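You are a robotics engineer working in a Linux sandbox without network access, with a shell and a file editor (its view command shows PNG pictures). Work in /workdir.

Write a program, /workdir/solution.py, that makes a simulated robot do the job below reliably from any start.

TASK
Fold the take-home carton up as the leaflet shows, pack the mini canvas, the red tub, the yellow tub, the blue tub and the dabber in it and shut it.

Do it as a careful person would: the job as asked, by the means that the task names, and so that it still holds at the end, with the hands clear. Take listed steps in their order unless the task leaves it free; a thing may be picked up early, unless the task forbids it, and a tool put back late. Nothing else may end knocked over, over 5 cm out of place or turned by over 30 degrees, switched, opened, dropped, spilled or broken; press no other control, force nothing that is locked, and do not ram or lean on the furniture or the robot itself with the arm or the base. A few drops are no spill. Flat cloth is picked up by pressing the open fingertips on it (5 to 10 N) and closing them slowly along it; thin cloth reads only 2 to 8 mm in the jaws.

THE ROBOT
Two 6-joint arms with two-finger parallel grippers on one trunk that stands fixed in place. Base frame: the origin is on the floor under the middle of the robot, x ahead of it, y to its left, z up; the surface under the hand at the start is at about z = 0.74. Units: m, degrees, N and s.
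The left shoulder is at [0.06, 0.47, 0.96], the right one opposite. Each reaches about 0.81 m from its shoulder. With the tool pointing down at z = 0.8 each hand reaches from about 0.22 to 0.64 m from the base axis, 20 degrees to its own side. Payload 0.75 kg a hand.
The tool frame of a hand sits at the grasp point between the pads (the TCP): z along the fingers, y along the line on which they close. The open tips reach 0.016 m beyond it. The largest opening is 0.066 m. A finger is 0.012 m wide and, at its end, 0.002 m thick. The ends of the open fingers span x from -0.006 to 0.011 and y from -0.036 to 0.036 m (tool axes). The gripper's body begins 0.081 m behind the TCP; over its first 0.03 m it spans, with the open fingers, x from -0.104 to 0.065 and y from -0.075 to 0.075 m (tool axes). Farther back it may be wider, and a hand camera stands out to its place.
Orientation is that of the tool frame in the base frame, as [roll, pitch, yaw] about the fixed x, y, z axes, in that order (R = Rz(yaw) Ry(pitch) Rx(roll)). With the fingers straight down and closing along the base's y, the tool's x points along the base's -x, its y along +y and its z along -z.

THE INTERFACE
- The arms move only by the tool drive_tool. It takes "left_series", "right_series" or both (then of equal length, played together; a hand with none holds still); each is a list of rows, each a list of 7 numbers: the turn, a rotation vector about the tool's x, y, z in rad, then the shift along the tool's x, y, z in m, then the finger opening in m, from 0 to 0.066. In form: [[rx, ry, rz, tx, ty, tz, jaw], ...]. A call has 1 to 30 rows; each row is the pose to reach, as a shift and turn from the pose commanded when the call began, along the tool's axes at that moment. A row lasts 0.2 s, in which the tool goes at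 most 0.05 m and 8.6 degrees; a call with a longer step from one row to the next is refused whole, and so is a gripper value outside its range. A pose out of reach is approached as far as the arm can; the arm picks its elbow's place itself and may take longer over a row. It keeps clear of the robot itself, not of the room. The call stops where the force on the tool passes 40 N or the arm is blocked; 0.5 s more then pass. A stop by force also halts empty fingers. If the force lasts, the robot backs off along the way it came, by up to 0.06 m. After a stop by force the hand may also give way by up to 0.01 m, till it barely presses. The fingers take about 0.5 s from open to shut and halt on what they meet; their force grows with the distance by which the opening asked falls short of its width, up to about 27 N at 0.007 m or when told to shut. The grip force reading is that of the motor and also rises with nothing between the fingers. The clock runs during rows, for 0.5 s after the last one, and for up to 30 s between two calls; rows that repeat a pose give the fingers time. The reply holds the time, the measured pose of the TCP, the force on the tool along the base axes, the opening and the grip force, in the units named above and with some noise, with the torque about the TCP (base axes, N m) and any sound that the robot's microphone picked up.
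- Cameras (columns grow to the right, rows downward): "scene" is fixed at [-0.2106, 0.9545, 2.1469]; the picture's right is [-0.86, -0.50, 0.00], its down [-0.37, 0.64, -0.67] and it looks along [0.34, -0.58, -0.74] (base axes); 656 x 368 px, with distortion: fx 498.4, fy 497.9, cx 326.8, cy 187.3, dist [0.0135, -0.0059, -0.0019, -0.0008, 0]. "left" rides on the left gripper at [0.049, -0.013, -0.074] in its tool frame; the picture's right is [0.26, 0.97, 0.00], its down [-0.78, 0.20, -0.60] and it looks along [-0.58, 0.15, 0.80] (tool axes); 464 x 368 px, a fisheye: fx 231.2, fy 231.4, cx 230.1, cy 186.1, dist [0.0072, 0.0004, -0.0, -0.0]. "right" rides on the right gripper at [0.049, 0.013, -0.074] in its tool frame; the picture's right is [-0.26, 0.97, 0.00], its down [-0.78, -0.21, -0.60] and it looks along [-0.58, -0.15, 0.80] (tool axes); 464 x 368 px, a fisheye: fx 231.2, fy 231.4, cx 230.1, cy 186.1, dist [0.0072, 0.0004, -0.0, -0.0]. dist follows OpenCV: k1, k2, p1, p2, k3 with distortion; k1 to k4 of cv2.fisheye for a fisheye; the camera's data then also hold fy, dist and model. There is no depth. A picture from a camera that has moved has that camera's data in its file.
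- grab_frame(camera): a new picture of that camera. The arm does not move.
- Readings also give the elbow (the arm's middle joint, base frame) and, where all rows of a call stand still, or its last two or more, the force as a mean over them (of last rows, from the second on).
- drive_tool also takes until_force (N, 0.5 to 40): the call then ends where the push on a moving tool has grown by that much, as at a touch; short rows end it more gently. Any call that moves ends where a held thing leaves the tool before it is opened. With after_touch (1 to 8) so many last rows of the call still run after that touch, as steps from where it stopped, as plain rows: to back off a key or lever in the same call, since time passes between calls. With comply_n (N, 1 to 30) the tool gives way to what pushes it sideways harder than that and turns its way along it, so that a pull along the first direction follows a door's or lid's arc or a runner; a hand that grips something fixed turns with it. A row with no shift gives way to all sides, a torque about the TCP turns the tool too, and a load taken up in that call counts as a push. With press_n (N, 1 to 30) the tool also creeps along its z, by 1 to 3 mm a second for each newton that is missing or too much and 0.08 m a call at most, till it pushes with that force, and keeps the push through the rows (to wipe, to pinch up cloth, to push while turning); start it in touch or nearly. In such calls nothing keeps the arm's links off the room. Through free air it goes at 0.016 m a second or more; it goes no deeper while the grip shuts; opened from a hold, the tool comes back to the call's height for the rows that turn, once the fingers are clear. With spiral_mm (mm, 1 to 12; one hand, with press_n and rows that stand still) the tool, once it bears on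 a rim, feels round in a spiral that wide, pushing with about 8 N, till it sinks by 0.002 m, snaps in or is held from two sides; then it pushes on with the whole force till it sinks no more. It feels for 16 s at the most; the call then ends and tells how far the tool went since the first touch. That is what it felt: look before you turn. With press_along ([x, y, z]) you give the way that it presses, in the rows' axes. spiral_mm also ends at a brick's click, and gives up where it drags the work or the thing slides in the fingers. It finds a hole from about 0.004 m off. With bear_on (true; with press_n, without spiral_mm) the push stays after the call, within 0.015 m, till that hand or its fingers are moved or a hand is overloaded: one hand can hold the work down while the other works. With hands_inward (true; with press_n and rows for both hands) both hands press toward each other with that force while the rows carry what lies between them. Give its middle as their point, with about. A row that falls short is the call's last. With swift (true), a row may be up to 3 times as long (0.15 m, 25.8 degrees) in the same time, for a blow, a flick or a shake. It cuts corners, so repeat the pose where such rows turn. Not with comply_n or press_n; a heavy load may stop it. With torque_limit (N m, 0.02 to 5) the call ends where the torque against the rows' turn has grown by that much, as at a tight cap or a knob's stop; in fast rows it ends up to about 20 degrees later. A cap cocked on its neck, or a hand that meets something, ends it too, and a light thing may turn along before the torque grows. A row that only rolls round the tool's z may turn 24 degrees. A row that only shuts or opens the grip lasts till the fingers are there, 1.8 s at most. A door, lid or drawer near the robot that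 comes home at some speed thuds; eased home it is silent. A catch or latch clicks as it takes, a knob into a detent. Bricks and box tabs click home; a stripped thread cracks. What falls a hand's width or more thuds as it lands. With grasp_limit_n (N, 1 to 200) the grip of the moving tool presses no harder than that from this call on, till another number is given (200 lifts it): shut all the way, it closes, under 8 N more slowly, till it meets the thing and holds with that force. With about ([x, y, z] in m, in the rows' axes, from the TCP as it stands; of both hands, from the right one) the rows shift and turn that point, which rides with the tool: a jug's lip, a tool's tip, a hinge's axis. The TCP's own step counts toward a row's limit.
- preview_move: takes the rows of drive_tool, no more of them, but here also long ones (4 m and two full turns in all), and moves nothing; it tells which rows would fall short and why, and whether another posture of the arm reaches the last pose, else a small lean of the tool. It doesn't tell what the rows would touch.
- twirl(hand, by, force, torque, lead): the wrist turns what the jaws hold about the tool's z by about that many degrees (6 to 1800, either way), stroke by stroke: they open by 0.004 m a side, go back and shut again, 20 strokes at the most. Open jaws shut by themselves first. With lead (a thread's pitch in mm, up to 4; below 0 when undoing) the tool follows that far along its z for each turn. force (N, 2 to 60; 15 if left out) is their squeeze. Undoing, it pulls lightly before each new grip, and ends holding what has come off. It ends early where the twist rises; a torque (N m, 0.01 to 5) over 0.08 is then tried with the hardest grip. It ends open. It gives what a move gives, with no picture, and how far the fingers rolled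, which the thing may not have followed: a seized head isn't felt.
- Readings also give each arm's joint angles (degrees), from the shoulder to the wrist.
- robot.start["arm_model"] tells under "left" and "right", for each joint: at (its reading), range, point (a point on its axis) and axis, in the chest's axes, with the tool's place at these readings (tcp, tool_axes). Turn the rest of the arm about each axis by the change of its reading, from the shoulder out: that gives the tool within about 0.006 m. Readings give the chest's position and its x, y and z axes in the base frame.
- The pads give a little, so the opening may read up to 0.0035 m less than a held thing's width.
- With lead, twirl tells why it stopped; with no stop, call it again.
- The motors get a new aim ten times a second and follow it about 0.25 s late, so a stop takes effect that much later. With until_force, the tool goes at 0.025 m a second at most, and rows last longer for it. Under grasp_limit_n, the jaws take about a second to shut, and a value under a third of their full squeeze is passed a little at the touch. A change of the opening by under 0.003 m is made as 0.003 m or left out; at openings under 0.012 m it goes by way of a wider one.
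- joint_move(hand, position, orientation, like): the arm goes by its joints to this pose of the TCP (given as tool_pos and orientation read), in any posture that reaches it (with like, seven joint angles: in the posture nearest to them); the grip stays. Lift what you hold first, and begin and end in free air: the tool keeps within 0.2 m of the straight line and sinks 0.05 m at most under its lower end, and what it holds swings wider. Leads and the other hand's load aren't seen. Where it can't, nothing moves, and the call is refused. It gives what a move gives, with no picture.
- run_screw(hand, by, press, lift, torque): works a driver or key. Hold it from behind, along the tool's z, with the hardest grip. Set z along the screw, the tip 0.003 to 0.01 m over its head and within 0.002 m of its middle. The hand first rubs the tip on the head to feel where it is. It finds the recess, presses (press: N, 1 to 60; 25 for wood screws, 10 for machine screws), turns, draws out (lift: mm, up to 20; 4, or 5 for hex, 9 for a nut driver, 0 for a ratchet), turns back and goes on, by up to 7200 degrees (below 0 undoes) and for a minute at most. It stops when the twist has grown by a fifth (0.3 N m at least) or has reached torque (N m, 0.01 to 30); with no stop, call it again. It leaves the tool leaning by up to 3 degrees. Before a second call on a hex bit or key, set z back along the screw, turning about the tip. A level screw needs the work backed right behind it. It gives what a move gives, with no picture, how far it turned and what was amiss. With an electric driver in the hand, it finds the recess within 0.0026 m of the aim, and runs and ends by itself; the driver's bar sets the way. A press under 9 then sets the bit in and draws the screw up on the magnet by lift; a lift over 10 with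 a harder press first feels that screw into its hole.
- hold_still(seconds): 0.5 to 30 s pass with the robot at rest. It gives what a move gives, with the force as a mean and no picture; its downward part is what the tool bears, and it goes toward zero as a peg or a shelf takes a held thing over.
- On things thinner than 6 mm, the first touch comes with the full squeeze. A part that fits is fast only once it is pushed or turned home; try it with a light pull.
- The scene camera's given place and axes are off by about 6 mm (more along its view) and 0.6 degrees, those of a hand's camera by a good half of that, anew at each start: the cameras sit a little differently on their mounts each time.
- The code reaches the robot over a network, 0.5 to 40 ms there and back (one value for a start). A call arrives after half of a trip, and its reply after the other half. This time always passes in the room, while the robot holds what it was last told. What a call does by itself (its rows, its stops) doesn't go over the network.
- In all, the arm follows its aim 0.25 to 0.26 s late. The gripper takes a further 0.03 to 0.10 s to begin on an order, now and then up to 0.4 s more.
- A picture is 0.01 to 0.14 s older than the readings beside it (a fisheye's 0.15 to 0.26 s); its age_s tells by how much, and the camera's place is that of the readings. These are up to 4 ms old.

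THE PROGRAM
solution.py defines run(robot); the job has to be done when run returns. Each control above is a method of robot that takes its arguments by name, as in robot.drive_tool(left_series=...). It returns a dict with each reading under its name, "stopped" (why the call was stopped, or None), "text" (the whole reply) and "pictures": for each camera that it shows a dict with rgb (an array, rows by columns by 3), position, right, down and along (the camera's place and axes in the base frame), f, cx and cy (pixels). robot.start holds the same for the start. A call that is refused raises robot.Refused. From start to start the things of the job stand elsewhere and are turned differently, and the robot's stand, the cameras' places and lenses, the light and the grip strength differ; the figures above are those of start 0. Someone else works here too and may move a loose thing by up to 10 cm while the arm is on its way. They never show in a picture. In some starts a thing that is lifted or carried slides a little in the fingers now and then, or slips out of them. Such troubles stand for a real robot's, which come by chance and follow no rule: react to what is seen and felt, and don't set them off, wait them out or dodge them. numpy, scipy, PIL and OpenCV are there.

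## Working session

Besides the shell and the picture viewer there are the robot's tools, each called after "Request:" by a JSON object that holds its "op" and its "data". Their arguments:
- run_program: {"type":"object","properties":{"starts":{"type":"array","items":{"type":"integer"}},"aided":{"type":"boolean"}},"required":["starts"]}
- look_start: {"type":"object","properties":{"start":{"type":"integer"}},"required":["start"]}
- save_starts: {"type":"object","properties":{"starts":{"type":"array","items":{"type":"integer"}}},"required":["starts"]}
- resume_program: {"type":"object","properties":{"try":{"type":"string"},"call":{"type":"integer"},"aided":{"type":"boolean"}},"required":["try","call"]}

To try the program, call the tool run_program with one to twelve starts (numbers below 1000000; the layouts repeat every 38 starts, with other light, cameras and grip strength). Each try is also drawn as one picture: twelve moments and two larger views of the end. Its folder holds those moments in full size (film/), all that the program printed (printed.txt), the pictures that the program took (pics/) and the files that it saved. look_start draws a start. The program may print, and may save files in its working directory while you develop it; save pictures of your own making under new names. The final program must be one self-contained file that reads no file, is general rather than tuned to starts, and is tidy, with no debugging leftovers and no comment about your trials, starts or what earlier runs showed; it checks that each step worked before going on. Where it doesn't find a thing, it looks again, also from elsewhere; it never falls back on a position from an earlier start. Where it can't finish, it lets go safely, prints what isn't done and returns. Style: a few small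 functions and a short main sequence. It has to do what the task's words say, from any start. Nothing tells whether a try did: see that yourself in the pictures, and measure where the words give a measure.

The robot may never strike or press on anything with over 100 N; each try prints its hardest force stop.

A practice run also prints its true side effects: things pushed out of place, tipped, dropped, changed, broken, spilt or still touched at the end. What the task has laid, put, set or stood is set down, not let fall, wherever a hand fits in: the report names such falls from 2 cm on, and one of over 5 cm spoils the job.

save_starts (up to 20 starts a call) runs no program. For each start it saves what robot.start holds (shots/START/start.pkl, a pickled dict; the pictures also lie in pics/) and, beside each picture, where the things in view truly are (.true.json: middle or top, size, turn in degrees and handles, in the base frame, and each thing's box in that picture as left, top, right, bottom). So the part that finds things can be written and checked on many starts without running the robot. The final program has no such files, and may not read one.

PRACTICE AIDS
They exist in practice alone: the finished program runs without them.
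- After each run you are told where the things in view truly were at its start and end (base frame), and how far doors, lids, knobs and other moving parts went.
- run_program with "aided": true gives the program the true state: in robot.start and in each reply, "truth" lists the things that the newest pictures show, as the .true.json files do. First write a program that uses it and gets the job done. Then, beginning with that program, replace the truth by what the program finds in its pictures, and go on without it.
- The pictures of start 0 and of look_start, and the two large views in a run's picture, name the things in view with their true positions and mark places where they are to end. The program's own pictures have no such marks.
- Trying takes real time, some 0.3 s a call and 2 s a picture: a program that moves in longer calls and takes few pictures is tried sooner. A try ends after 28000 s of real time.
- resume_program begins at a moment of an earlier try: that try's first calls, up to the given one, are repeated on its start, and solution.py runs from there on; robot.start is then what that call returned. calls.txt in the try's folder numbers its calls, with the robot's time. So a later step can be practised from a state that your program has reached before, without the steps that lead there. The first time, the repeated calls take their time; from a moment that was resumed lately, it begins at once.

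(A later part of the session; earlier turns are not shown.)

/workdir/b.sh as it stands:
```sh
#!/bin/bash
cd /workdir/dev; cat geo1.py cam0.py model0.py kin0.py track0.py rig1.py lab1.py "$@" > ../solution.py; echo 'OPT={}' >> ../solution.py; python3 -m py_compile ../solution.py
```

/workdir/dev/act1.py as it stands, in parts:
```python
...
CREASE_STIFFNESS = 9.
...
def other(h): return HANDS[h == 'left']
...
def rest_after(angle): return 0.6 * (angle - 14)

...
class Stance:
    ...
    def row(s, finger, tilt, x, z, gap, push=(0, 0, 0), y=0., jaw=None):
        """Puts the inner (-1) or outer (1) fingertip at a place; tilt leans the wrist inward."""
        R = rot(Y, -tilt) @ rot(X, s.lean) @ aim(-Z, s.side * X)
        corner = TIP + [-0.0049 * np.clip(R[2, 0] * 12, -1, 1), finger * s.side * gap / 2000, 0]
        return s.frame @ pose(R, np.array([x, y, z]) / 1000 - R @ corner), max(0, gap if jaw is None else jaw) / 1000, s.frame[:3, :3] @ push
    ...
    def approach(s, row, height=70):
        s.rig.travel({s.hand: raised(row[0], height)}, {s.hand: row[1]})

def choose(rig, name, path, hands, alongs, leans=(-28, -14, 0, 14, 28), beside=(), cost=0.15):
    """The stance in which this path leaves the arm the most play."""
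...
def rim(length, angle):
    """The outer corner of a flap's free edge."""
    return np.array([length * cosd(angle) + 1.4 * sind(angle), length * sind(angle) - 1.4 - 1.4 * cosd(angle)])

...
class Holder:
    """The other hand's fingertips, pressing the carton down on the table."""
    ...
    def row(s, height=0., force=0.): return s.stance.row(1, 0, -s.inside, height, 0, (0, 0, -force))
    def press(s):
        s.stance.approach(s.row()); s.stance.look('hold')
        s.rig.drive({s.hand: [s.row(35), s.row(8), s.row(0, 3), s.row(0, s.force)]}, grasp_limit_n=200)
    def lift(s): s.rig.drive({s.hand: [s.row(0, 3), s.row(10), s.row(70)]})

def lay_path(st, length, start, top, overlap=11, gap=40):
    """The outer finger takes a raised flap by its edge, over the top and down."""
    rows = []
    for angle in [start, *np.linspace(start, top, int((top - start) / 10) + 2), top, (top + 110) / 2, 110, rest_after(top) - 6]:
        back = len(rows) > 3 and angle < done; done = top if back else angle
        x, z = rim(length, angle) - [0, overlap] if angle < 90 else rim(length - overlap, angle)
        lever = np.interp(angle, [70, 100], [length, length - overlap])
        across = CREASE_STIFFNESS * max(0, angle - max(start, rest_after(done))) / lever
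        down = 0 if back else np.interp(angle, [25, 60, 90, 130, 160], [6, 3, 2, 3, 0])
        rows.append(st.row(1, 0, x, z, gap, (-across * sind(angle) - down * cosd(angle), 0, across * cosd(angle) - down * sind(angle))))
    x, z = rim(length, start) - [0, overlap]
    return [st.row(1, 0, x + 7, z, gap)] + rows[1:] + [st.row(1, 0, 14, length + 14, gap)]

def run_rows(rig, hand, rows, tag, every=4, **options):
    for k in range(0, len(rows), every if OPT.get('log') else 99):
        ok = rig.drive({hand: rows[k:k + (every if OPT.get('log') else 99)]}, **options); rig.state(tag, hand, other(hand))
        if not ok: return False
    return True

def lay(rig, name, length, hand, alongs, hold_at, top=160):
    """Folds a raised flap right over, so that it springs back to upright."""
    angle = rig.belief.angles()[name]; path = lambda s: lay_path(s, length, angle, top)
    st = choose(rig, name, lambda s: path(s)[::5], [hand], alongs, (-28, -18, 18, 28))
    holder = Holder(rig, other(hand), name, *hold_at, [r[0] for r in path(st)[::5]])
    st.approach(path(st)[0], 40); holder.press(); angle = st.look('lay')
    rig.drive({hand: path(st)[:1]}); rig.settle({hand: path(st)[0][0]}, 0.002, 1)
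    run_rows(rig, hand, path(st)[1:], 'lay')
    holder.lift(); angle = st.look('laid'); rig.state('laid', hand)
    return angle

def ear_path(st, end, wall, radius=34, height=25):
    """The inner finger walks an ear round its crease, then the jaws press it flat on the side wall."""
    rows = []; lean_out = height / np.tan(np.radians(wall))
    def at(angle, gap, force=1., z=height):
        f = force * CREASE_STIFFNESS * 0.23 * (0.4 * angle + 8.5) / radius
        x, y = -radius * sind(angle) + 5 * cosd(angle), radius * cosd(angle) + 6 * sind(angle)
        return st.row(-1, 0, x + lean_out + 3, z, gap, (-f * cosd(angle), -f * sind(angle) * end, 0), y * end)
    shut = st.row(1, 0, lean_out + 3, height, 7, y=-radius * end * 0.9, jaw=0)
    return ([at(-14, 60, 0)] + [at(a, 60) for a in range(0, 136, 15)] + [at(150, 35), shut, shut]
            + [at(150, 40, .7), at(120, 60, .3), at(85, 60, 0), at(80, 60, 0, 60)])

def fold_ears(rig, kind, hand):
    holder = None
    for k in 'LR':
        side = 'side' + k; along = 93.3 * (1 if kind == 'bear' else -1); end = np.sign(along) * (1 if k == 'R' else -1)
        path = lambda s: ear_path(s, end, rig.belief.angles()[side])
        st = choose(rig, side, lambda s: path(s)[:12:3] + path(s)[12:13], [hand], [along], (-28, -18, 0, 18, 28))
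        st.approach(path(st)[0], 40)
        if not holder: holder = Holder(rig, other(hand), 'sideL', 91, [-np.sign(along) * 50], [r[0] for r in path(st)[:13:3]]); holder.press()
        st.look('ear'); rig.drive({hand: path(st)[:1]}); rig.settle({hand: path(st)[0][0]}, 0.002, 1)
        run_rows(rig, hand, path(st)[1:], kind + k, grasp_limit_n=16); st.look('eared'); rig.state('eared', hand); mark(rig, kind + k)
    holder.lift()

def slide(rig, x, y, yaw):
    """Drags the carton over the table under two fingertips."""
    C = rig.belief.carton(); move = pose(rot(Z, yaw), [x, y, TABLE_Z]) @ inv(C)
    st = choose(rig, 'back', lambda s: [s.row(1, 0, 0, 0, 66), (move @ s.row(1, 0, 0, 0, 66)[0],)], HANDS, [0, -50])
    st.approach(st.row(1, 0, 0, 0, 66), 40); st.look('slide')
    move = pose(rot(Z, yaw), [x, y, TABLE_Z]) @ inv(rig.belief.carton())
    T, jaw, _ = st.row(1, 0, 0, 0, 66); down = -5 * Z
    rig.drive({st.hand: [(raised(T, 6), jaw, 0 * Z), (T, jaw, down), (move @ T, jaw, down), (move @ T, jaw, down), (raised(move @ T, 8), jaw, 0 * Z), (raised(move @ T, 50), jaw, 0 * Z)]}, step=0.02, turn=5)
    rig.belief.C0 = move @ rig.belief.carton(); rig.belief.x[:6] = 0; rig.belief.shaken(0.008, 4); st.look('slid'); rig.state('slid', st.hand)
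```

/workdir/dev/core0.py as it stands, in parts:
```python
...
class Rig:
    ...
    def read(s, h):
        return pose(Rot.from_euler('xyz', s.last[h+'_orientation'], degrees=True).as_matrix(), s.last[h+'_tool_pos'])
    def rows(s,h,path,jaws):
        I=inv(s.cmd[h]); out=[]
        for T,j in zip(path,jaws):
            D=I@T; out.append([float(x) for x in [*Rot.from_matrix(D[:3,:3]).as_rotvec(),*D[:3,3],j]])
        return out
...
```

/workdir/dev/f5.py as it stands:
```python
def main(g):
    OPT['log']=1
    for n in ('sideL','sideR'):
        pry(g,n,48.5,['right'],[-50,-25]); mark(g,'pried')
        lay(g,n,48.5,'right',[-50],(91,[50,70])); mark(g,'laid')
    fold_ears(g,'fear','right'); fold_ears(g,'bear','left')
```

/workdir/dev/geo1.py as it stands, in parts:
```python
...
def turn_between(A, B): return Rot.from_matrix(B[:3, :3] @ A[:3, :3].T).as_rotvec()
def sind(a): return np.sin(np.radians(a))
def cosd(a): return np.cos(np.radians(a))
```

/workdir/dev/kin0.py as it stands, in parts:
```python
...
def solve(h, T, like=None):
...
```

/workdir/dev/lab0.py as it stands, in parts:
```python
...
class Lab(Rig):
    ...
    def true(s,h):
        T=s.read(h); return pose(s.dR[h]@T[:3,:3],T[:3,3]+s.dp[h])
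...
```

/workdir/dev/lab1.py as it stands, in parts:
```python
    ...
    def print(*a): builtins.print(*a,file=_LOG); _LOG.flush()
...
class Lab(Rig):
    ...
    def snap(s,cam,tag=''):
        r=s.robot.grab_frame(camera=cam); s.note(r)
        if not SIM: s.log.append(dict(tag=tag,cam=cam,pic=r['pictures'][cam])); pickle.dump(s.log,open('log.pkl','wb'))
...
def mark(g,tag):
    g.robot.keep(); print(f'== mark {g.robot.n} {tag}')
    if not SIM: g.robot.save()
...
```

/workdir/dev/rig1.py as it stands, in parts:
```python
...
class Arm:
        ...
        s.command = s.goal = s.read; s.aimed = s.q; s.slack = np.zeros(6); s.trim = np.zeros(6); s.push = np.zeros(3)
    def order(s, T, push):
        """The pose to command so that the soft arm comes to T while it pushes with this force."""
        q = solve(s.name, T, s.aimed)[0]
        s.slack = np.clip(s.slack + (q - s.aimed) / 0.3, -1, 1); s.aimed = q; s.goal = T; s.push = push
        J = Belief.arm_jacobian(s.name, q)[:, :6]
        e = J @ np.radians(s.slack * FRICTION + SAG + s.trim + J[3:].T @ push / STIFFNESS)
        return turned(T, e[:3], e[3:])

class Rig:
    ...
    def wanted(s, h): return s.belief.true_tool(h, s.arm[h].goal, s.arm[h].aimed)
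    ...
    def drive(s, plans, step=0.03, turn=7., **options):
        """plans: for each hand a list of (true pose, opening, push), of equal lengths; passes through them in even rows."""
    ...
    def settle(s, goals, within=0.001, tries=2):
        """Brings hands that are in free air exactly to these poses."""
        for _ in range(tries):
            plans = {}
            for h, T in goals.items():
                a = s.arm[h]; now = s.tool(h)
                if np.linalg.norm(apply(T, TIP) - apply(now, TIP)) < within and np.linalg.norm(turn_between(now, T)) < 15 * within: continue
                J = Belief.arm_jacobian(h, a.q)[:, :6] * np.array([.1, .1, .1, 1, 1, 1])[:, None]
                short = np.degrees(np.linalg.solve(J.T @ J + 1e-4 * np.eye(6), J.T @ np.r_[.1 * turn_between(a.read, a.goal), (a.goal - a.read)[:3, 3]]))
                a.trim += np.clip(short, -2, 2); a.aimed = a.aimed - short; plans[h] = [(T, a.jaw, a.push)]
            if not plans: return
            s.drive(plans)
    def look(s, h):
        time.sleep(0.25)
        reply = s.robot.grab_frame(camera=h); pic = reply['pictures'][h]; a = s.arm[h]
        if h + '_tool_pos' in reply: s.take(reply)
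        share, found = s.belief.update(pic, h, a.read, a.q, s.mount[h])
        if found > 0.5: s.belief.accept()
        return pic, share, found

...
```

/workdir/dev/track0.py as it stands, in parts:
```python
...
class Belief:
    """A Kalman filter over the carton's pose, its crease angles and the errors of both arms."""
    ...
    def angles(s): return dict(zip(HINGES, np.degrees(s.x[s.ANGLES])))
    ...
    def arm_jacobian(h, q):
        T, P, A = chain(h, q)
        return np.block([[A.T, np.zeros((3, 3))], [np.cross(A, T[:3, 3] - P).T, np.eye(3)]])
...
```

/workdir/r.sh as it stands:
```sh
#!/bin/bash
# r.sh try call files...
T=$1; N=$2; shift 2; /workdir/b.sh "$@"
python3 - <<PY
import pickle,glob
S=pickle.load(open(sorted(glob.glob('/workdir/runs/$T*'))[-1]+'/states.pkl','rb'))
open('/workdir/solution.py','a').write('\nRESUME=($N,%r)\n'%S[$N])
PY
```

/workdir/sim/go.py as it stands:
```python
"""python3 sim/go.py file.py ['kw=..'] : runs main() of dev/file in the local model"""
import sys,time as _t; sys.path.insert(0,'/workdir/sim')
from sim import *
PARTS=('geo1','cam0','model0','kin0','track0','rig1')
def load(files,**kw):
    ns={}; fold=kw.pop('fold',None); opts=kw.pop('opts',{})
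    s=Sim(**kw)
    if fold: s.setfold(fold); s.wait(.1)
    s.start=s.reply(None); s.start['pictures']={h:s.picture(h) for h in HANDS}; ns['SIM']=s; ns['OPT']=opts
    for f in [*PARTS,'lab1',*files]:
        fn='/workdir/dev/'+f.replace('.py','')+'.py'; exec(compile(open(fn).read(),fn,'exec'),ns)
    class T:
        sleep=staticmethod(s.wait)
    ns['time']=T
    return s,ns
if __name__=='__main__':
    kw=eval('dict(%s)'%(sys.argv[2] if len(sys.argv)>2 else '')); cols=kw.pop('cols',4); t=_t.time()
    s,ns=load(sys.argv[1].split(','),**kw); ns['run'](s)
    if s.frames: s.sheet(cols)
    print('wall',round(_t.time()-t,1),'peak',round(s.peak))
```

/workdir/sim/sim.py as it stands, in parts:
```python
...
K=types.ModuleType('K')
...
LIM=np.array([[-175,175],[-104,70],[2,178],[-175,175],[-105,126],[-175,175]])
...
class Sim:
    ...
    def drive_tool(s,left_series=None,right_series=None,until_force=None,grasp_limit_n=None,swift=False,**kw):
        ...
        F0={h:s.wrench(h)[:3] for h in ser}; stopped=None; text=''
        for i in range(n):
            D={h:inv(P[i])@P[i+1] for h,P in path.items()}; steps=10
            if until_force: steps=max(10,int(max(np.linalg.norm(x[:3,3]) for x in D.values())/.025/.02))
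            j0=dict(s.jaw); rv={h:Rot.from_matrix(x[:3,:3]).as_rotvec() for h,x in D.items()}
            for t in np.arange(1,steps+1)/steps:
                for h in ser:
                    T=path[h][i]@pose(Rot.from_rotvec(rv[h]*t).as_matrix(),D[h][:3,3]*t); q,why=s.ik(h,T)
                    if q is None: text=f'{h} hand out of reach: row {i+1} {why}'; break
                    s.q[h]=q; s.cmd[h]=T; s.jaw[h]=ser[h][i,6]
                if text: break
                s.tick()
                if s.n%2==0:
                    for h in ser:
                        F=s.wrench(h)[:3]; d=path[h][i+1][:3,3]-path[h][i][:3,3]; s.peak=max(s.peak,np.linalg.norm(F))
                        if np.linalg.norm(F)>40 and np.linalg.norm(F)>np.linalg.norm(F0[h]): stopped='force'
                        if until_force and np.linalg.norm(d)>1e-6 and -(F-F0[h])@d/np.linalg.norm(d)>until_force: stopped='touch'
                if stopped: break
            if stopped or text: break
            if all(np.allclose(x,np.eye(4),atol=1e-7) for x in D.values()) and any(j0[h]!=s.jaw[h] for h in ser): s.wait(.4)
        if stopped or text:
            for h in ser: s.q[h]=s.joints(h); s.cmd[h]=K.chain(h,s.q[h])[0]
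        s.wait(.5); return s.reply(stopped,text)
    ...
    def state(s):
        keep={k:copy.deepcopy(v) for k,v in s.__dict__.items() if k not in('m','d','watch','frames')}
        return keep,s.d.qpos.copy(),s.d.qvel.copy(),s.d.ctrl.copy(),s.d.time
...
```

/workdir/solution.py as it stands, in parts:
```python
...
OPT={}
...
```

View /workdir/runs/020_start15/film.png

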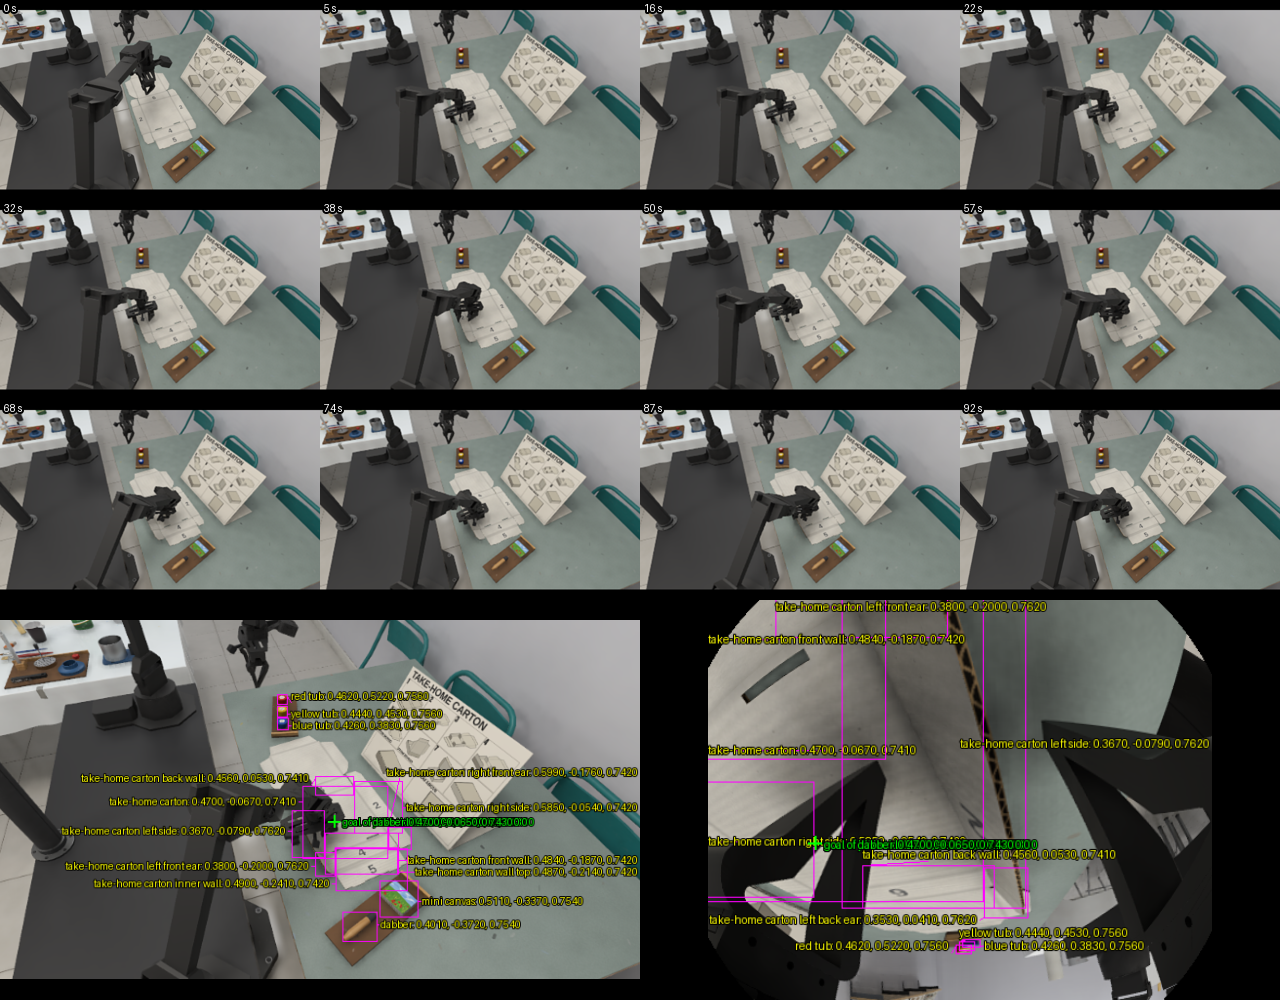

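View /workdir/start0/pics/000_scene.png

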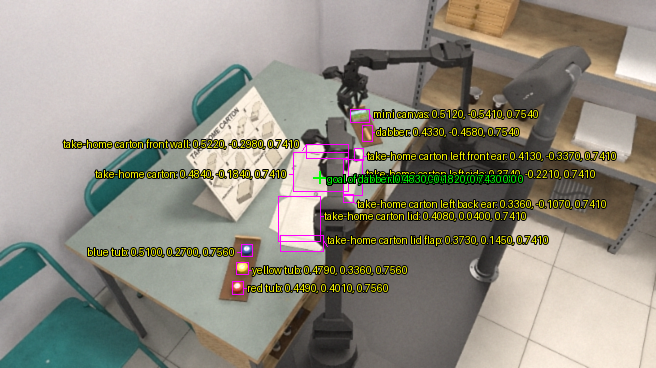

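```bash
cd /workdir && cat runs/020_start15/log.txt | cut -c1-220; cat runs/020_start15/printed.txt | head -30; ls shots/15/pics; python3 -c "
import json;d=json.load(open('shots/15/pics/000_scene.true.json'))
for t in d['things']: print(t)"
```

```text
plan from 20 d 7 b 14.6 top 68
 see right low 0.94 err [ 1.2 -0.2 -0.4] [ 1.7 -0.1  1.4]
#47 pressed t=42.6 | r [-114 -38  4] e[-1 -3 0] F[-4 -5 25] gap 57.0/0 | sideL=20 | [0.43, -0.072, 0.741] 3.0 0
#48 squeezed t=43.5 | r [-110 -38  4] e[-0 -3 0] F[-7 -9 27] gap 50.5/10 | sideL=21 | [0.429, -0.072, 0.741] 3.0 0
   !! stopped in row 6 (right hand): the force on the tool passed its limit at 40 N (the readings are from after the stop); the commanded pose is now the measured one ['stopped in row 6 (right hand): the force on the too
#49 roll t=45.1 | r [-111 -38  8] e[0 0 0] F[3 4 3] gap 54.0/0 | sideL=20 | [0.432, -0.07, 0.741] 3.0 0
#50 roll t=47.0 | r [-108 -39  18] e[-1 -1 -1] F[-12 -11 33] gap 45.6/11 | sideL=48 | [0.435, -0.069, 0.741] 3.0 0
   !! stopped (right hand): the force on the tool passed its limit at 40 N (the readings are from after the stop); the commanded pose is now the measured one ['stopped (right hand): the force on the tool passed its limit
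#51 held t=47.5 | r [-108 -39  18] e[-1 -1 -1] F[-0 -0 0] gap 45.9/12 | sideL=47 | [0.435, -0.069, 0.742] 3.0 0
 see right top 0.86 err [ 2.9 -0.1 -0.8] [1.9 3.9 3.8]
#52 top t=47.5 | r [-108 -38  20] e[-1 -1 -1] F[-0 -0 0] gap 45.9/12 | sideL=47 | [0.435, -0.069, 0.742] 3.0 0
 see right free 0.93 err [ 1.3 -0.4  0.2] [ 1.8 -0.7  2.2]
#54 free t=50.0 | r [-120 -30  44] e[3 4 34] F[6 5 -5] gap 65.9/0 | sideL=21 | [0.44, -0.068, 0.742] 4.0 0
== mark 54 stroke
plan from 21 d 7 b 16.0 top 69
 see right low 0.94 err [ 1.2 -0.4  0.2] [ 1.9 -1.1  1.8]
#58 pressed t=53.9 | r [-109 -31  9] e[2 2 5] F[-0 -0 4] gap 57.8/0 | sideL=10 | [0.438, -0.07, 0.749] 4.0 5
#59 squeezed t=54.9 | r [-115 -32  4] e[-5 -2 1] F[-5 -2 6] gap 43.5/0 | back=3 sideL=9 | [0.439, -0.071, 0.756] 5.0 9
#60 roll t=56.6 | r [-112 -32  10] e[-3 -1 -1] F[-7 -8 16] gap 39.2/0 | sideL=14 | [0.441, -0.071, 0.742] 5.0 0
#61 roll t=58.4 | r [-105 -27  16] e[0 4 -3] F[-10 -7 19] gap 37.5/0 | sideL=16 | [0.444, -0.07, 0.742] 5.0 0
 see right top 0.94 err [ 2.9 -0.2  0.2] [2.8 1.7 3.9]
#62 top t=58.4 | r [-105 -28  17] e[0 4 -3] F[-10 -7 19] gap 37.5/0 | sideL=16 | [0.444, -0.07, 0.742] 5.0 0
 see right free 0.94 err [ 1.2 -0.4  0.2] [ 2.1 -1.8  2.3]
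#64 free t=60.8 | r [-121 -24  31] e[8 4 21] F[6 4 -4] gap 65.9/0 | sideL=16 | [0.456, -0.074, 0.742] 6.0 0
== mark 64 stroke
plan from 17 d 7 b 12.0 top 65
 see right low 0.92 err [ 1.2 -0.3  0. ] [ 1.9 -1.7  1.7]
#68 pressed t=64.5 | r [-113 -37  4] e[1 -0 0] F[-6 -7 21] gap 57.2/0 | sideL=16 | [0.456, -0.073, 0.741] 6.0 0
#69 squeezed t=65.4 | r [-111 -36  4] e[-0 -0 0] F[-7 -5 24] gap 52.4/12 | sideL=17 | [0.456, -0.073, 0.741] 6.0 0
#70 roll t=67.1 | r [-109 -37  12] e[0 -0 0] F[-10 -10 35] gap 50.8/12 | sideL=38 | [0.456, -0.072, 0.741] 6.0 0
   !! stopped in row 4 (right hand): the force on the tool passed its limit at 40 N (the readings are from after the stop); the commanded pose is now the measured one ['stopped in row 4 (right hand): the force on the too
#71 roll t=68.3 | r [-110 -38  17] e[0 0 0] F[6 3 4] gap 57.8/0 | sideL=22 | [0.46, -0.07, 0.741] 5.0 0
 see right top 0.92 err [ 2.2 -0.6  0.1] [2.9 2.5 3.6]
#72 top t=68.3 | r [-109 -37  19] e[0 0 0] F[6 3 4] gap 57.8/0 | sideL=22 | [0.46, -0.07, 0.741] 5.0 0
 see right free 0.94 err [ 1.3 -0.4  0.1] [ 2.  -1.   2.6]
#74 free t=70.4 | r [-121 -39  8] e[1 -4 -2] F[7 4 -4] gap 65.9/0 | sideL=22 | [0.463, -0.07, 0.742] 6.0 0
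== mark 74 stroke
plan from 22 d 7 b 16.1 top 70
 see right low 0.92 err [ 1.2 -0.3  0.2] [ 1.8 -1.6  2.3]
#78 pressed t=73.9 | r [-114 -34  4] e[-1 1 1] F[-6 -5 24] gap 55.9/0 | sideL=22 | [0.463, -0.069, 0.741] 6.0 0
#79 squeezed t=74.8 | r [-111 -34  4] e[-1 2 1] F[-4 -5 23] gap 48.3/12 | sideL=22 | [0.463, -0.069, 0.741] 6.0 0
#80 roll t=76.5 | r [-109 -34  11] e[-1 1 0] F[-10 -7 32] gap 45.6/11 | sideL=43 | [0.463, -0.069, 0.741] 6.0 0
#81 roll t=78.3 | r [-104 -34  19] e[-3 2 -0] F[-17 -13 34] gap 41.0/12 | sideL=68 | [0.463, -0.069, 0.741] 6.0 0
 see right top 0.75 err [ 3.3 -0.1  0.3] [2.3 1.7 4.1]
#82 top t=78.3 | r [-105 -34  20] e[-3 2 -0] F[-17 -13 34] gap 41.0/12 | sideL=68 | [0.463, -0.069, 0.741] 6.0 0
 see right free 0.92 err [ 1.5 -0.2 -0.2] [ 2.  -0.8  2. ]
#84 free t=80.8 | r [-124 -37  10] e[-0 -1 0] F[7 5 -4] gap 65.6/0 | sideL=32 | [0.469, -0.067, 0.742] 6.0 0
== mark 84 stroke
plan from 32 d 19.0 b 24.2 top 94
 see right low 0.92 err [ 1.4 -0.3 -0.2] [ 2.1 -0.6  2.5]
#88 pressed t=84.3 | r [-102 -32  4] e[2 3 1] F[-6 -5 20] gap 64.8/0 | sideL=32 | [0.469, -0.067, 0.741] 6.0 0
#89 squeezed t=85.2 | r [-96 -32  4] e[4 3 1] F[-3 -4 19] gap 52.9/6 | sideL=45 | [0.468, -0.067, 0.741] 6.0 0
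#90 roll t=86.9 | r [-90 -33 11] e[6 3 -1] F[-4 -4 24] gap 43.5/1 | sideL=75 | [0.468, -0.067, 0.741] 6.0 0
#91 roll t=89.2 | r [-81 -32 15] e[6 3 -3] F[-6 -3 26] gap 29.4/0 | sideL=110 | [0.468, -0.067, 0.741] 6.0 0
 see right top 0.83 err [ 3.3 -0.  -0.1] [2.5 2.4 4.3]
#92 top t=89.2 | r [-81 -32 15] e[6 3 -3] F[-6 -3 26] gap 29.4/0 | sideL=110 | [0.468, -0.067, 0.741] 6.0 0
 see right free 0.88 err [ 1.7 -0.3 -0.3] [ 1.5 -0.3  1.9]
#94 free t=91.7 | r [-106 -35  10] e[2 -0 1] F[8 5 -5] gap 65.9/0 | sideL=58 | [0.47, -0.067, 0.741] 6.0 0
== mark 94 stroke
== mark 94 end
000_left.json
000_left.png
000_left.true.json
000_right.json
000_right.png
000_right.true.json
000_scene.json
000_scene.png
000_scene.true.json
{'name': 'take-home carton', 'centre': [0.418, -0.075, 0.741], 'size': [0.183, 0.193, 0.003], 'yaw': 2.0, 'tilt': 0, 'foot_top_z': [0.74, 0.743], 'box': [287, 177, 379, 251]}
{'name': 'mini canvas', 'centre': [0.511, -0.337, 0.754], 'size': [0.07, 0.05, 0.016], 'yaw': -70.0, 'tilt': 0, 'foot_top_z': [0.746, 0.762], 'box': [389, 267, 428, 304]}
{'name': 'take-home carton inside', 'top': [0.418, -0.073, 0.743], 'size': [0.156, 0.156], 'yaw': 2.0}
{'name': 'red tub', 'centre': [0.462, 0.522, 0.756], 'size': [0.036, 0.036, 0.02], 'yaw': 165.0, 'tilt': 0, 'foot_top_z': [0.746, 0.766]}
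{'name': 'yellow tub', 'centre': [0.444, 0.453, 0.756], 'size': [0.036, 0.036, 0.02], 'yaw': -155.0, 'tilt': 0, 'foot_top_z': [0.746, 0.766]}
{'name': 'blue tub', 'centre': [0.426, 0.383, 0.756], 'size': [0.036, 0.036, 0.02], 'yaw': -115.0, 'tilt': 0, 'foot_top_z': [0.746, 0.766]}
{'name': 'dabber', 'centre': [0.401, -0.372, 0.754], 'size': [0.09, 0.017, 0.017], 'yaw': 20.0, 'tilt': 0, 'foot_top_z': [0.746, 0.763], 'box': [351, 299, 386, 329]}
{'name': 'take-home carton left side', 'centre': [0.303, -0.08, 0.741], 'moves': 'turns', 'axis': [-0.04, 1.0, 0.0], 'pivot': [0.327, -0.079, 0.741], 'now': 0.0, 'shut_open': [90.0, 0.0], 'box': [270, 195, 310, 256]}
{'name': 'take-home carton left front ear', 'centre': [0.308, -0.202, 0.741], 'handles': [[0.318, -0.225, 0.741]], 'moves': 'turns', 'axis': [-1.0, -0.04, 0.0], 'pivot': [0.306, -0.173, 0.741], 'now': -0.0, 'shut_open': [90.0, 0.0], 'box': [291, 251, 316, 276]}
{'name': 'take-home carton left back ear', 'centre': [0.298, 0.04, 0.741], 'handles': [[0.306, 0.061, 0.741]], 'moves': 'turns', 'axis': [1.0, 0.04, 0.0], 'pivot': [0.298, 0.013, 0.741], 'now': 0.0, 'shut_open': [90.0, 0.0], 'box': [267, 182, 286, 200]}
{'name': 'take-home carton front wall', 'centre': [0.423, -0.196, 0.741], 'moves': 'turns', 'axis': [-1.0, -0.04, 0.0], 'pivot': [0.422, -0.172, 0.741], 'now': -0.0, 'shut_open': [90.0, 0.0], 'box': [310, 229, 388, 268]}
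{'name': 'take-home carton back wall', 'centre': [0.413, 0.046, 0.741], 'moves': 'turns', 'axis': [1.0, 0.04, 0.0], 'pivot': [0.414, 0.021, 0.741], 'now': -0.0, 'shut_open': [90.0, 0.0], 'box': [282, 165, 349, 195]}
{'name': 'take-home carton wall top', 'centre': [0.424, -0.223, 0.741], 'moves': 'turns', 'axis': [-1.0, -0.04, 0.0], 'pivot': [0.424, -0.22, 0.741], 'now': -0.0, 'shut_open': [90.0, 0.0], 'box': [318, 244, 387, 269]}
{'name': 'take-home carton inner wall', 'centre': [0.425, -0.25, 0.741], 'handles': [[0.426, -0.266, 0.741]], 'moves': 'turns', 'axis': [-1.0, -0.04, 0.0], 'pivot': [0.424, -0.226, 0.741], 'now': 0.0, 'shut_open': [90.0, 0.0], 'box': [319, 247, 395, 286]}
{'name': 'take-home carton right side', 'centre': [0.534, -0.07, 0.741], 'moves': 'turns', 'axis': [0.04, -1.0, 0.0], 'pivot': [0.51, -0.071, 0.741], 'now': 0.0, 'shut_open': [90.0, 0.0], 'box': [350, 173, 395, 228]}
{'name': 'take-home carton lid flap', 'centre': [0.404, 0.272, 0.741], 'handles': [[0.403, 0.284, 0.741]], 'moves': 'turns', 'axis': [1.0, 0.04, 0.0], 'pivot': [0.404, 0.252, 0.741], 'now': 0.0, 'shut_open': [90.0, 0.0], 'box': [268, 127, 318, 141]}
```

```bash
cd /workdir && python3 - <<'E'
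import re
s=open('sim/sim.py').read()
s=s.replace("""                    if q is None: text=f'{h} hand out of reach: row {i+1} {why}'; break
                    s.q[h]=q; s.cmd[h]=T; s.jaw[h]=ser[h][i,6]
                if text: break
""","""                    if q is None:
                        text=text or f'{h} hand out of reach: row {i+1} {why}'
                        q=s.q[h]+np.clip(np.clip(K.solve(h,T,s.q[h])[0],LIM[:,0],LIM[:,1])-s.q[h],-3,3)
                    s.q[h]=q; s.cmd[h]=T; s.jaw[h]=ser[h][i,6]
""").replace("            if stopped or text: break","            if stopped: break").replace("        if stopped or text:\n","        if stopped:\n")
open('sim/sim.py','w').write(s)
s=open('dev/rig1.py').read()
s=s.replace("""                J = Belief.arm_jacobian(h, a.q)[:, :6] * np.array([.1, .1, .1, 1, 1, 1])[:, None]
                short = np.degrees(np.linalg.solve(J.T @ J + 1e-4 * np.eye(6), J.T @ np.r_[.1 * turn_between(a.read, a.goal), (a.goal - a.read)[:3, 3]]))
                a.trim += np.clip(short, -2, 2); a.aimed = a.aimed - short; plans[h] = [(T, a.jaw, a.push)]
""","""                a.catch_up(); plans[h] = [(T, a.jaw, a.push)]
""")
s=s.replace("""    def order(s, T, push):""","""    def catch_up(s, share=1., most=2):
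        \"\"\"Adds to the next commands what the arm has fallen short by.\"\"\"
        J = Belief.arm_jacobian(s.name, s.q)[:, :6] * np.array([.1, .1, .1, 1, 1, 1])[:, None]
        short = np.degrees(np.linalg.solve(J.T @ J + 1e-4 * np.eye(6), J.T @ np.r_[.1 * turn_between(s.read, s.goal), (s.goal - s.read)[:3, 3]]))
        s.trim += np.clip(share * short, -most, most); s.aimed = s.aimed - short
    def order(s, T, push):""")
open('dev/rig1.py','w').write(s)
s=open('dev/act1.py').read()
a=s.index('def lay_path'); b=s.index('def ear_path')
s=s[:a]+'''def lay_path(st, length, start, top, overlap=11, gap=40):
    """The outer finger takes a raised flap by its edge, over the top and down."""
    def at(angle, load=1., back=0.):
        x, z = rim(length, angle) - [0, overlap] if angle < 90 else rim(length - overlap, angle)
        lever = np.interp(angle, [70, 100], [length, length - overlap])
        across = load * CREASE_STIFFNESS * max(0, angle - max(start, rest_after(angle))) / lever
        down = load * np.interp(angle, [25, 60, 90, 130, 160], [5, 3, 1, 2, 0])
        return st.row(1, 0, x + back, z, gap, (-across * sind(angle) - down * cosd(angle), 0, across * cosd(angle) - down * sind(angle)))
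    return [at(start, 0, 8)] + [at(a, 0.7) for a in np.linspace(start, top, int((top - start) / 10) + 2)]

def work(rig, hand, rows, holder, every, tag='', **options):
    """Drives one hand under load, a few rows at a time, while the holder braces the carton against it."""
    for k in range(0, len(rows), every):
        part = rows[k:k + every]
        ok = rig.drive({hand: part, holder.hand: [holder.against(r[2]) for r in part]}, **options)
        if OPT.get('log'):
            if OPT['log'] > 1: rig.snap(hand)
            rig.state(tag, hand, holder.hand)
        if not ok: return False
        rig.arm[hand].catch_up(0.7, 3)
    return True

def lay(rig, name, length, hand, alongs, hold_at, top=160):
    """Folds a raised flap right over, so that it springs back to upright."""
    angle = rig.belief.angles()[name]; path = lambda s: lay_path(s, length, angle, top)
    st = choose(rig, name, lambda s: path(s)[::5], [hand], alongs, (-28, -18, 18, 28))
    holder = Holder(rig, other(hand), name, *hold_at, [r[0] for r in path(st)[::5]])
    st.approach(path(st)[0], 40); holder.press(); angle = st.look('lay')
    rig.drive({hand: path(st)[:1]}); rig.settle({hand: path(st)[0][0]}, 0.002, 1)
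    work(rig, hand, path(st)[1:], holder, 3, 'lay'); rig.arm[hand].trim[:] = 0
    if OPT.get('log'): st.look('top')
    rig.drive({hand: [st.row(1, 0, -20, 30, 40), st.row(1, 0, 0, length + 25, 40)], holder.hand: [holder.against(0 * Z)] * 2})
    angle = st.look('laid'); rig.state('laid', hand)
    return holder

'''+s[b:]
s=s.replace("""    def press(s):""","""    def against(s, push):
        T, jaw, down = s.row(0, s.force); return T, jaw, down - 0.7 * np.array(push) * [1, 1, 0]
    def press(s):""")
a=s.index('def fold_ears'); b=s.index('def slide')
s=s[:a]+'''def fold_ear(rig, kind, k, hand, holder):
    side = 'side' + k; along = 93.3 * (1 if kind == 'bear' else -1); end = np.sign(along) * (1 if k == 'R' else -1)
    path = lambda s: ear_path(s, end, rig.belief.angles()[side])
    st = choose(rig, side, lambda s: path(s)[:12:3] + path(s)[12:13], [hand], [along], (-28, -18, 0, 18, 28), [rig.wanted(holder.hand)])
    st.approach(path(st)[0], 40)
    st.look('ear'); rig.drive({hand: path(st)[:1]}); rig.settle({hand: path(st)[0][0]}, 0.002, 1)
    work(rig, hand, path(st)[1:11], holder, 4, kind + k); rig.arm[hand].trim[:] = 0
    work(rig, hand, path(st)[11:14], holder, 4, kind + k, grasp_limit_n=16); rig.arm[hand].trim[:] = 0
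    rig.drive({hand: path(st)[14:]})
    st.look('eared'); rig.state('eared', hand); mark(rig, kind + k)

'''+s[b:]
open('dev/act1.py','w').write(s)
open('dev/f6.py','w').write('''def main(g):
    OPT['log']=2
    hd=lay(g,'sideL',48.5,'right',[-50],(91,[50,70])); mark(g,'laid')
    fold_ear(g,'fear','L','right',hd)
    hd.lift()
''')
E
python3 sim/go.py act1,f6 "C=(.47,-.067,6),off=1,edge=.26,fold=dict(sideL=58),cols=4" | cut -c1-250
```

```text
 stance sideL right along -50 lean -18 side -1 score 11.6
 stance sideL left along 70 lean 30 side 1 score 12.9
 see left hold 0.92 err [ 0.1 -0.6 -0.2] [ 0.9  0.1 -1.1] off by [-0.6 -0.6 -0.2]
 see right lay 0.95 err [-0.3 -1.3  1.2] [ 2.3  1.5 -1.8] off by [-0.  -0.1 -0.1]
#9 lay t=8.5 | r [-84 -48 37] e[-0 -2 -1] F[-8 -3 6] gap 40.4/2 | l [-2 68 5] e[-2 2 -0] F[-6 12 28] gap 0.0/17 | sideL=74 | [0.47, -0.067, 0.742] 6 0
       l:p>base[2,-4,-14] l:m>base[1,-3,-10] r:m>sideL[3,0,-1] 
#11 lay t=9.6 | r [-67 -47 39] e[-3 -2 -0] F[-14 -5 10] gap 41.2/5 | l [-3 68 5] e[-1 1 -0] F[-3 13 29] gap 0.0/17 | sideL=97 | [0.471, -0.068, 0.742] 6 0
       l:p>base[0,-4,-14] l:m>base[0,-4,-10] r:m>sideL[9,2,-5] 
#13 lay t=10.7 | r [-52 -47 34] e[-0 -3 2] F[-14 -6 16] gap 41.3/5 | l [-5 68 5] e[-1 1 0] F[-2 11 28] gap 0.0/17 | sideL=122 | [0.474, -0.067, 0.742] 7 0
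       l:p>base[0,-3,-14] l:m>base[0,-3,-8] r:m>sideL[10,2,-11] 
#15 lay t=11.8 | r [-41 -47 28] e[14 -3 11] F[-9 -6 23] gap 40.4/1 | l [-18 68  5] e[-3 3 -0] F[-4 11 29] gap 0.0/17 | sideL=142 fearL=-2 bearL=-2 | [0.487, -0.064, 0.741] 9 0
       l:p>base[2,-8,-24] l:m>base[3,-5,-5] r:m>sideL[5,2,-20] base>fearL[-4,1,10] base>bearL[-4,-2,11] front>fearL[-2,1,4] back>bearL[-2,-1,5] 
 see right top 0.96 err [-0.5 -0.9  0.5] [ 0.   1.3 -1.9] off by [0.4 0.1 0.2]
 see right laid 0.97 err [-0.6 -1.5  0.8] [ 1.9  1.5 -2.9] off by [-0.2 -0.1 -0.7]
#18 laid t=13.4 | r [-78 -43 77] e[-1 0 0] F[6 4 -6] gap 40.0/0 | sideL=77 | [0.493, -0.063, 0.742] 11 0
       l:p>base[2,-4,-15] l:m>base[2,-4,-7] 
== mark 18 laid
 stance sideL right along -93.3 lean 0 side -1 score 14.8
 see right ear 0.85 err [-0.2 -1.5  1.2] [ 3.3  2.5 -1.9] off by [ 0.2 -0.1 -1. ]
#23 fearL t=17.1 | r [-110 -120  29] e[0 0 2] F[-6 -2 7] gap 59.8/0 | l [-20 69  5] e[-1 1 -0] F[-3 8 25] gap 0.0/17 | sideL=90 fearL=49 | [0.494, -0.064, 0.742] 11 0
       l:p>base[2,-4,-18] l:m>base[2,-4,-11] r:p>fearL[0,4,-7] 
#25 fearL t=18.4 | r [-98 -97 29] e[-1 -6 1] F[-6 -7 9] gap 59.8/0 | l [-20 67  5] e[-0 1 -0] F[-3 7 24] gap 0.0/17 | sideL=92 fearL=103 | [0.494, -0.063, 0.742] 11 0
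       l:p>base[2,-5,-18] l:m>base[2,-5,-11] r:p>fearL[1,5,-4] 
#27 fearL t=19.3 | r [-105 -77  26] e[-1 -3 -1] F[-4 -8 9] gap 60.1/0 | l [-20 67  5] e[-0 1 -0] F[-4 7 23] gap 0.0/17 | sideL=81 fearL=138 | [0.494, -0.063, 0.742] 11 0
       l:p>base[3,-4,-17] l:m>base[3,-4,-12] r:p>fearL[0,5,-3] 
#29 fearL t=20.4 | r [-94 -70 28] e[4 -7 1] F[-3 -4 6] gap 3.4/16 | l [-19 67  5] e[-0 1 -0] F[-4 7 24] gap 0.0/16 | sideL=85 fearL=178 | [0.494, -0.063, 0.742] 11 0
       l:p>base[2,-4,-18] l:m>base[3,-4,-12] r:p>fearL[-17,2,0] r:m>sideL[15,1,-2] 
 see right eared 0.91 err [-0.4 -1.4  1.1] [ 3.7  2.1 -1.9] off by [-0.  -0.1 -0.6]
#31 eared t=22.1 | r [-100 -107  62] e[-2 -1 -1] F[2 1 -7] gap 60.0/0 | sideL=77 fearL=99 | [0.494, -0.063, 0.741] 11 0
       l:p>base[2,-4,-17] l:m>base[2,-4,-12] 
== mark 31 fearL
== mark 32 end
wall 12.4 peak 32
```

```bash
cd /workdir && ./r.sh 020_start15 94 act1.py f6.py
```

```text
(no output)
```

Request:
{"op": "resume_program", "data": {"try": "020_start15", "call": 94, "aided": true}}

```text
start 15: the program ran to its end; ended at 114 s after 27 calls; force stops 4, the hardest at 40 N; side effects: th box left front ear is still touched; picture: runs/021_start15/film.png
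truly, at the start (base frame, m): take-home carton middle [0.418, -0.075, 0.741], turned 2.0 degrees; mini canvas middle [0.511, -0.337, 0.754], turned -70.0 degrees; take-home carton inside top [0.418, -0.073, 0.743], turned 2.0 degrees; red tub middle [0.462, 0.522, 0.756], turned 165.0 degrees; yellow tub middle [0.444, 0.453, 0.756], turned -155.0 degrees; blue tub middle [0.426, 0.383, 0.756], turned -115.0 degrees; dabber middle [0.401, -0.372, 0.754], turned 20.0 degrees; take-home carton left side middle [0.303, -0.08, 0.741], turned to 0.0 degrees (shut 90.0, open 0.0); take-home carton left front ear middle [0.308, -0.202, 0.741], turned to -0.0 degrees (shut 90.0, open 0.0); take-home carton left back ear middle [0.298, 0.04, 0.741], turned to 0.0 degrees (shut 90.0, open 0.0); take-home carton front wall middle [0.423, -0.196, 0.741], turned to -0.0 degrees (shut 90.0, open 0.0); take-home carton back wall middle [0.413, 0.046, 0.741], turned to -0.0 degrees (shut 90.0, open 0.0); take-home carton wall top middle [0.424, -0.223, 0.741], turned to -0.0 degrees (shut 90.0, open 0.0); take-home carton inner wall middle [0.425, -0.25, 0.741], turned to 0.0 degrees (shut 90.0, open 0.0); take-home carton right side middle [0.534, -0.07, 0.741], turned to 0.0 degrees (shut 90.0, open 0.0); take-home carton lid flap middle [0.404, 0.272, 0.741], turned to 0.0 degrees (shut 90.0, open 0.0)
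truly, at the end (base frame, m): take-home carton middle [0.477, -0.062, 0.761], turned 3.0 degrees; mini canvas middle [0.511, -0.337, 0.754], turned -70.0 degrees; take-home carton inside top [0.477, -0.06, 0.763], turned 3.0 degrees; red tub middle [0.463, 0.531, 0.756], turned 168.0 degrees; yellow tub middle [0.448, 0.461, 0.756], turned -152.0 degrees; blue tub middle [0.432, 0.39, 0.756], turned -112.0 degrees; dabber middle [0.401, -0.372, 0.754], turned 20.0 degrees; take-home carton left front ear middle [0.406, -0.186, 0.798], turned to 6.9 degrees (shut 90.0, open 0.0); take-home carton back wall middle [0.471, 0.059, 0.756], turned to 1.5 degrees (shut 90.0, open 0.0); take-home carton left back ear middle [0.39, 0.056, 0.788], turned to -1.3 degrees (shut 90.0, open 0.0); take-home carton left side middle [0.397, -0.064, 0.794], turned to 108.9 degrees (shut 90.0, open 0.0); take-home carton front wall middle [0.483, -0.182, 0.767], turned to -1.8 degrees (shut 90.0, open 0.0); take-home carton wall top middle [0.485, -0.21, 0.767], turned to 0.7 degrees (shut 90.0, open 0.0); take-home carton inner wall middle [0.486, -0.236, 0.769], turned to 1.3 degrees (shut 90.0, open 0.0); take-home carton right back ear middle [0.586, 0.063, 0.744], turned to 2.7 degrees (shut 90.0, open 0.0); take-home carton right side middle [0.592, -0.056, 0.748], turned to 1.4 degrees (shut 90.0, open 0.0)
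truly, parts that move: take-home carton left side turns from 90 (shut) to 0 (open) degrees: 0 at the start, 0 to 119.7 on the way, 108.9 at the end; take-home carton left front ear turns from 90 (shut) to 0 (open) degrees: -0 at the start, -0.1 to 24.5 on the way, 6.9 at the end; take-home carton left back ear turns from 90 (shut) to 0 (open) degrees: 0 at the start, -3.1 to 0.1 on the way, -1.3 at the end; take-home carton front wall turns from 90 (shut) to 0 (open) degrees: -0 at the start, -12.8 to 1.1 on the way, -1.8 at the end; take-home carton back wall turns from 90 (shut) to 0 (open) degrees: -0 at the start, -0 to 2.8 on the way, 1.5 at the end; take-home carton wall top turns from 90 (shut) to 0 (open) degrees: -0 at the start, -0.1 to 7.8 on the way, 0.7 at the end; take-home carton inner wall turns from 90 (shut) to 0 (open) degrees: 0 at the start, 0 to 3.7 on the way, 1.3 at the end; take-home carton right side turns from 90 (shut) to 0 (open) degrees: 0 at the start, 0 to 1.4 on the way, 1.4 at the end
```

```bash
cd /workdir; cut -c1-260 runs/021_start15/log.txt
```

```text
 stance sideL right along -50 lean -18 side 1 score 12.2
 stance sideL left along 70 lean 30 side 1 score 12.7
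 see left hold 0.89 err [-1.1  0.6 -0.1] [2.3 0.9 3.4]
 see right lay 0.92 err [ 1.7 -0.3 -0.1] [0.5 0.1 2.5]
   !! stopped in row 3 (left hand): the force on the tool passed its limit at 40 N (the readings are from after the stop); the commanded pose is now the measured one ['stopped in row 3 (left hand): the force on the tool passed its limit at 40 N (the readings a
#103 lay t=100.2 | r [-95 -47 31] e[0 0 0] F[4 3 -1] gap 41.3/0 | l [-4 69 7] e[0 0 0] F[0 -1 -0] gap 0.0/0 | sideL=63 | [0.474, -0.07, 0.742] 7.0 0
 see right top 0.89 err [ 1.5 -0.4  0. ] [ 1.4 -0.6  2.1]
 see right laid 0.89 err [ 1.6 -0.4  0.4] [ 1.  -0.6  2.8]
#106 laid t=102.0 | r [-79 -48 78] e[-4 -2 -1] F[8 5 -4] gap 38.9/0 | sideL=59 | [0.475, -0.068, 0.741] 8.0 0
== mark 106 laid
 stance sideL right along -93.3 lean 0 side 1 score 14.8
 see right ear 0.92 err [1.5 0.4 0.4] [-1.5 -0.5 -0.7]
#112 fearL t=107.2 | r [-118 -121  33] e[2 2 6] F[-11 -9 10] gap 58.6/0 | l [-3 69 7] e[0 2 1] F[3 -0 20] gap 0.0/0 | sideL=95 fearL=23 | [0.475, -0.067, 0.741] 8.0 0
#114 fearL t=108.5 | r [-101 -116  34] e[11 -23  7] F[-18 -24 25] gap 57.8/0 | l [-2 69 7] e[4 6 2] F[0 5 24] gap 0.0/0 | front=-12 top=8 inner=2 back=2 sideL=118 fearL=24 bearR=2 | [0.478, -0.063, 0.746] 9.0 2
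#116 fearL t=109.5 | r [-99 -122  32] e[15 -4 5] F[-3 -26 22] gap 59.7/0 | l [-2 67 7] e[25 28 2] F[-2 12 25] gap 0.0/0 | front=-13 top=6 inner=4 back=3 sideL=120 fearL=24 bearL=-3 bearR=2 | [0.489, -0.041, 0.746] -1.0 3
#118 fearL t=110.7 | r [-93 -121  30] e[12 -14  2] F[-1 -13  6] gap 32.4/0 | l [-1 67 7] e[23 28 2] F[5 6 23] gap 0.0/0 | front=-4 inner=2 sideL=116 fearL=11 | [0.486, -0.042, 0.743] -2.0 1
 see right eared 0.95 err [1.9 0.7 0.1] [-2.1  0.9 -1.8]
#120 eared t=112.2 | r [-106 -121  49] e[-15  2 -12] F[3  9 -18] gap 61.0/1 | front=-4 back=2 sideL=116 fearL=11 bearL=-2 bearR=2 | [0.472, -0.063, 0.753] 0.0 5
== mark 120 fearL
== mark 121 end
```

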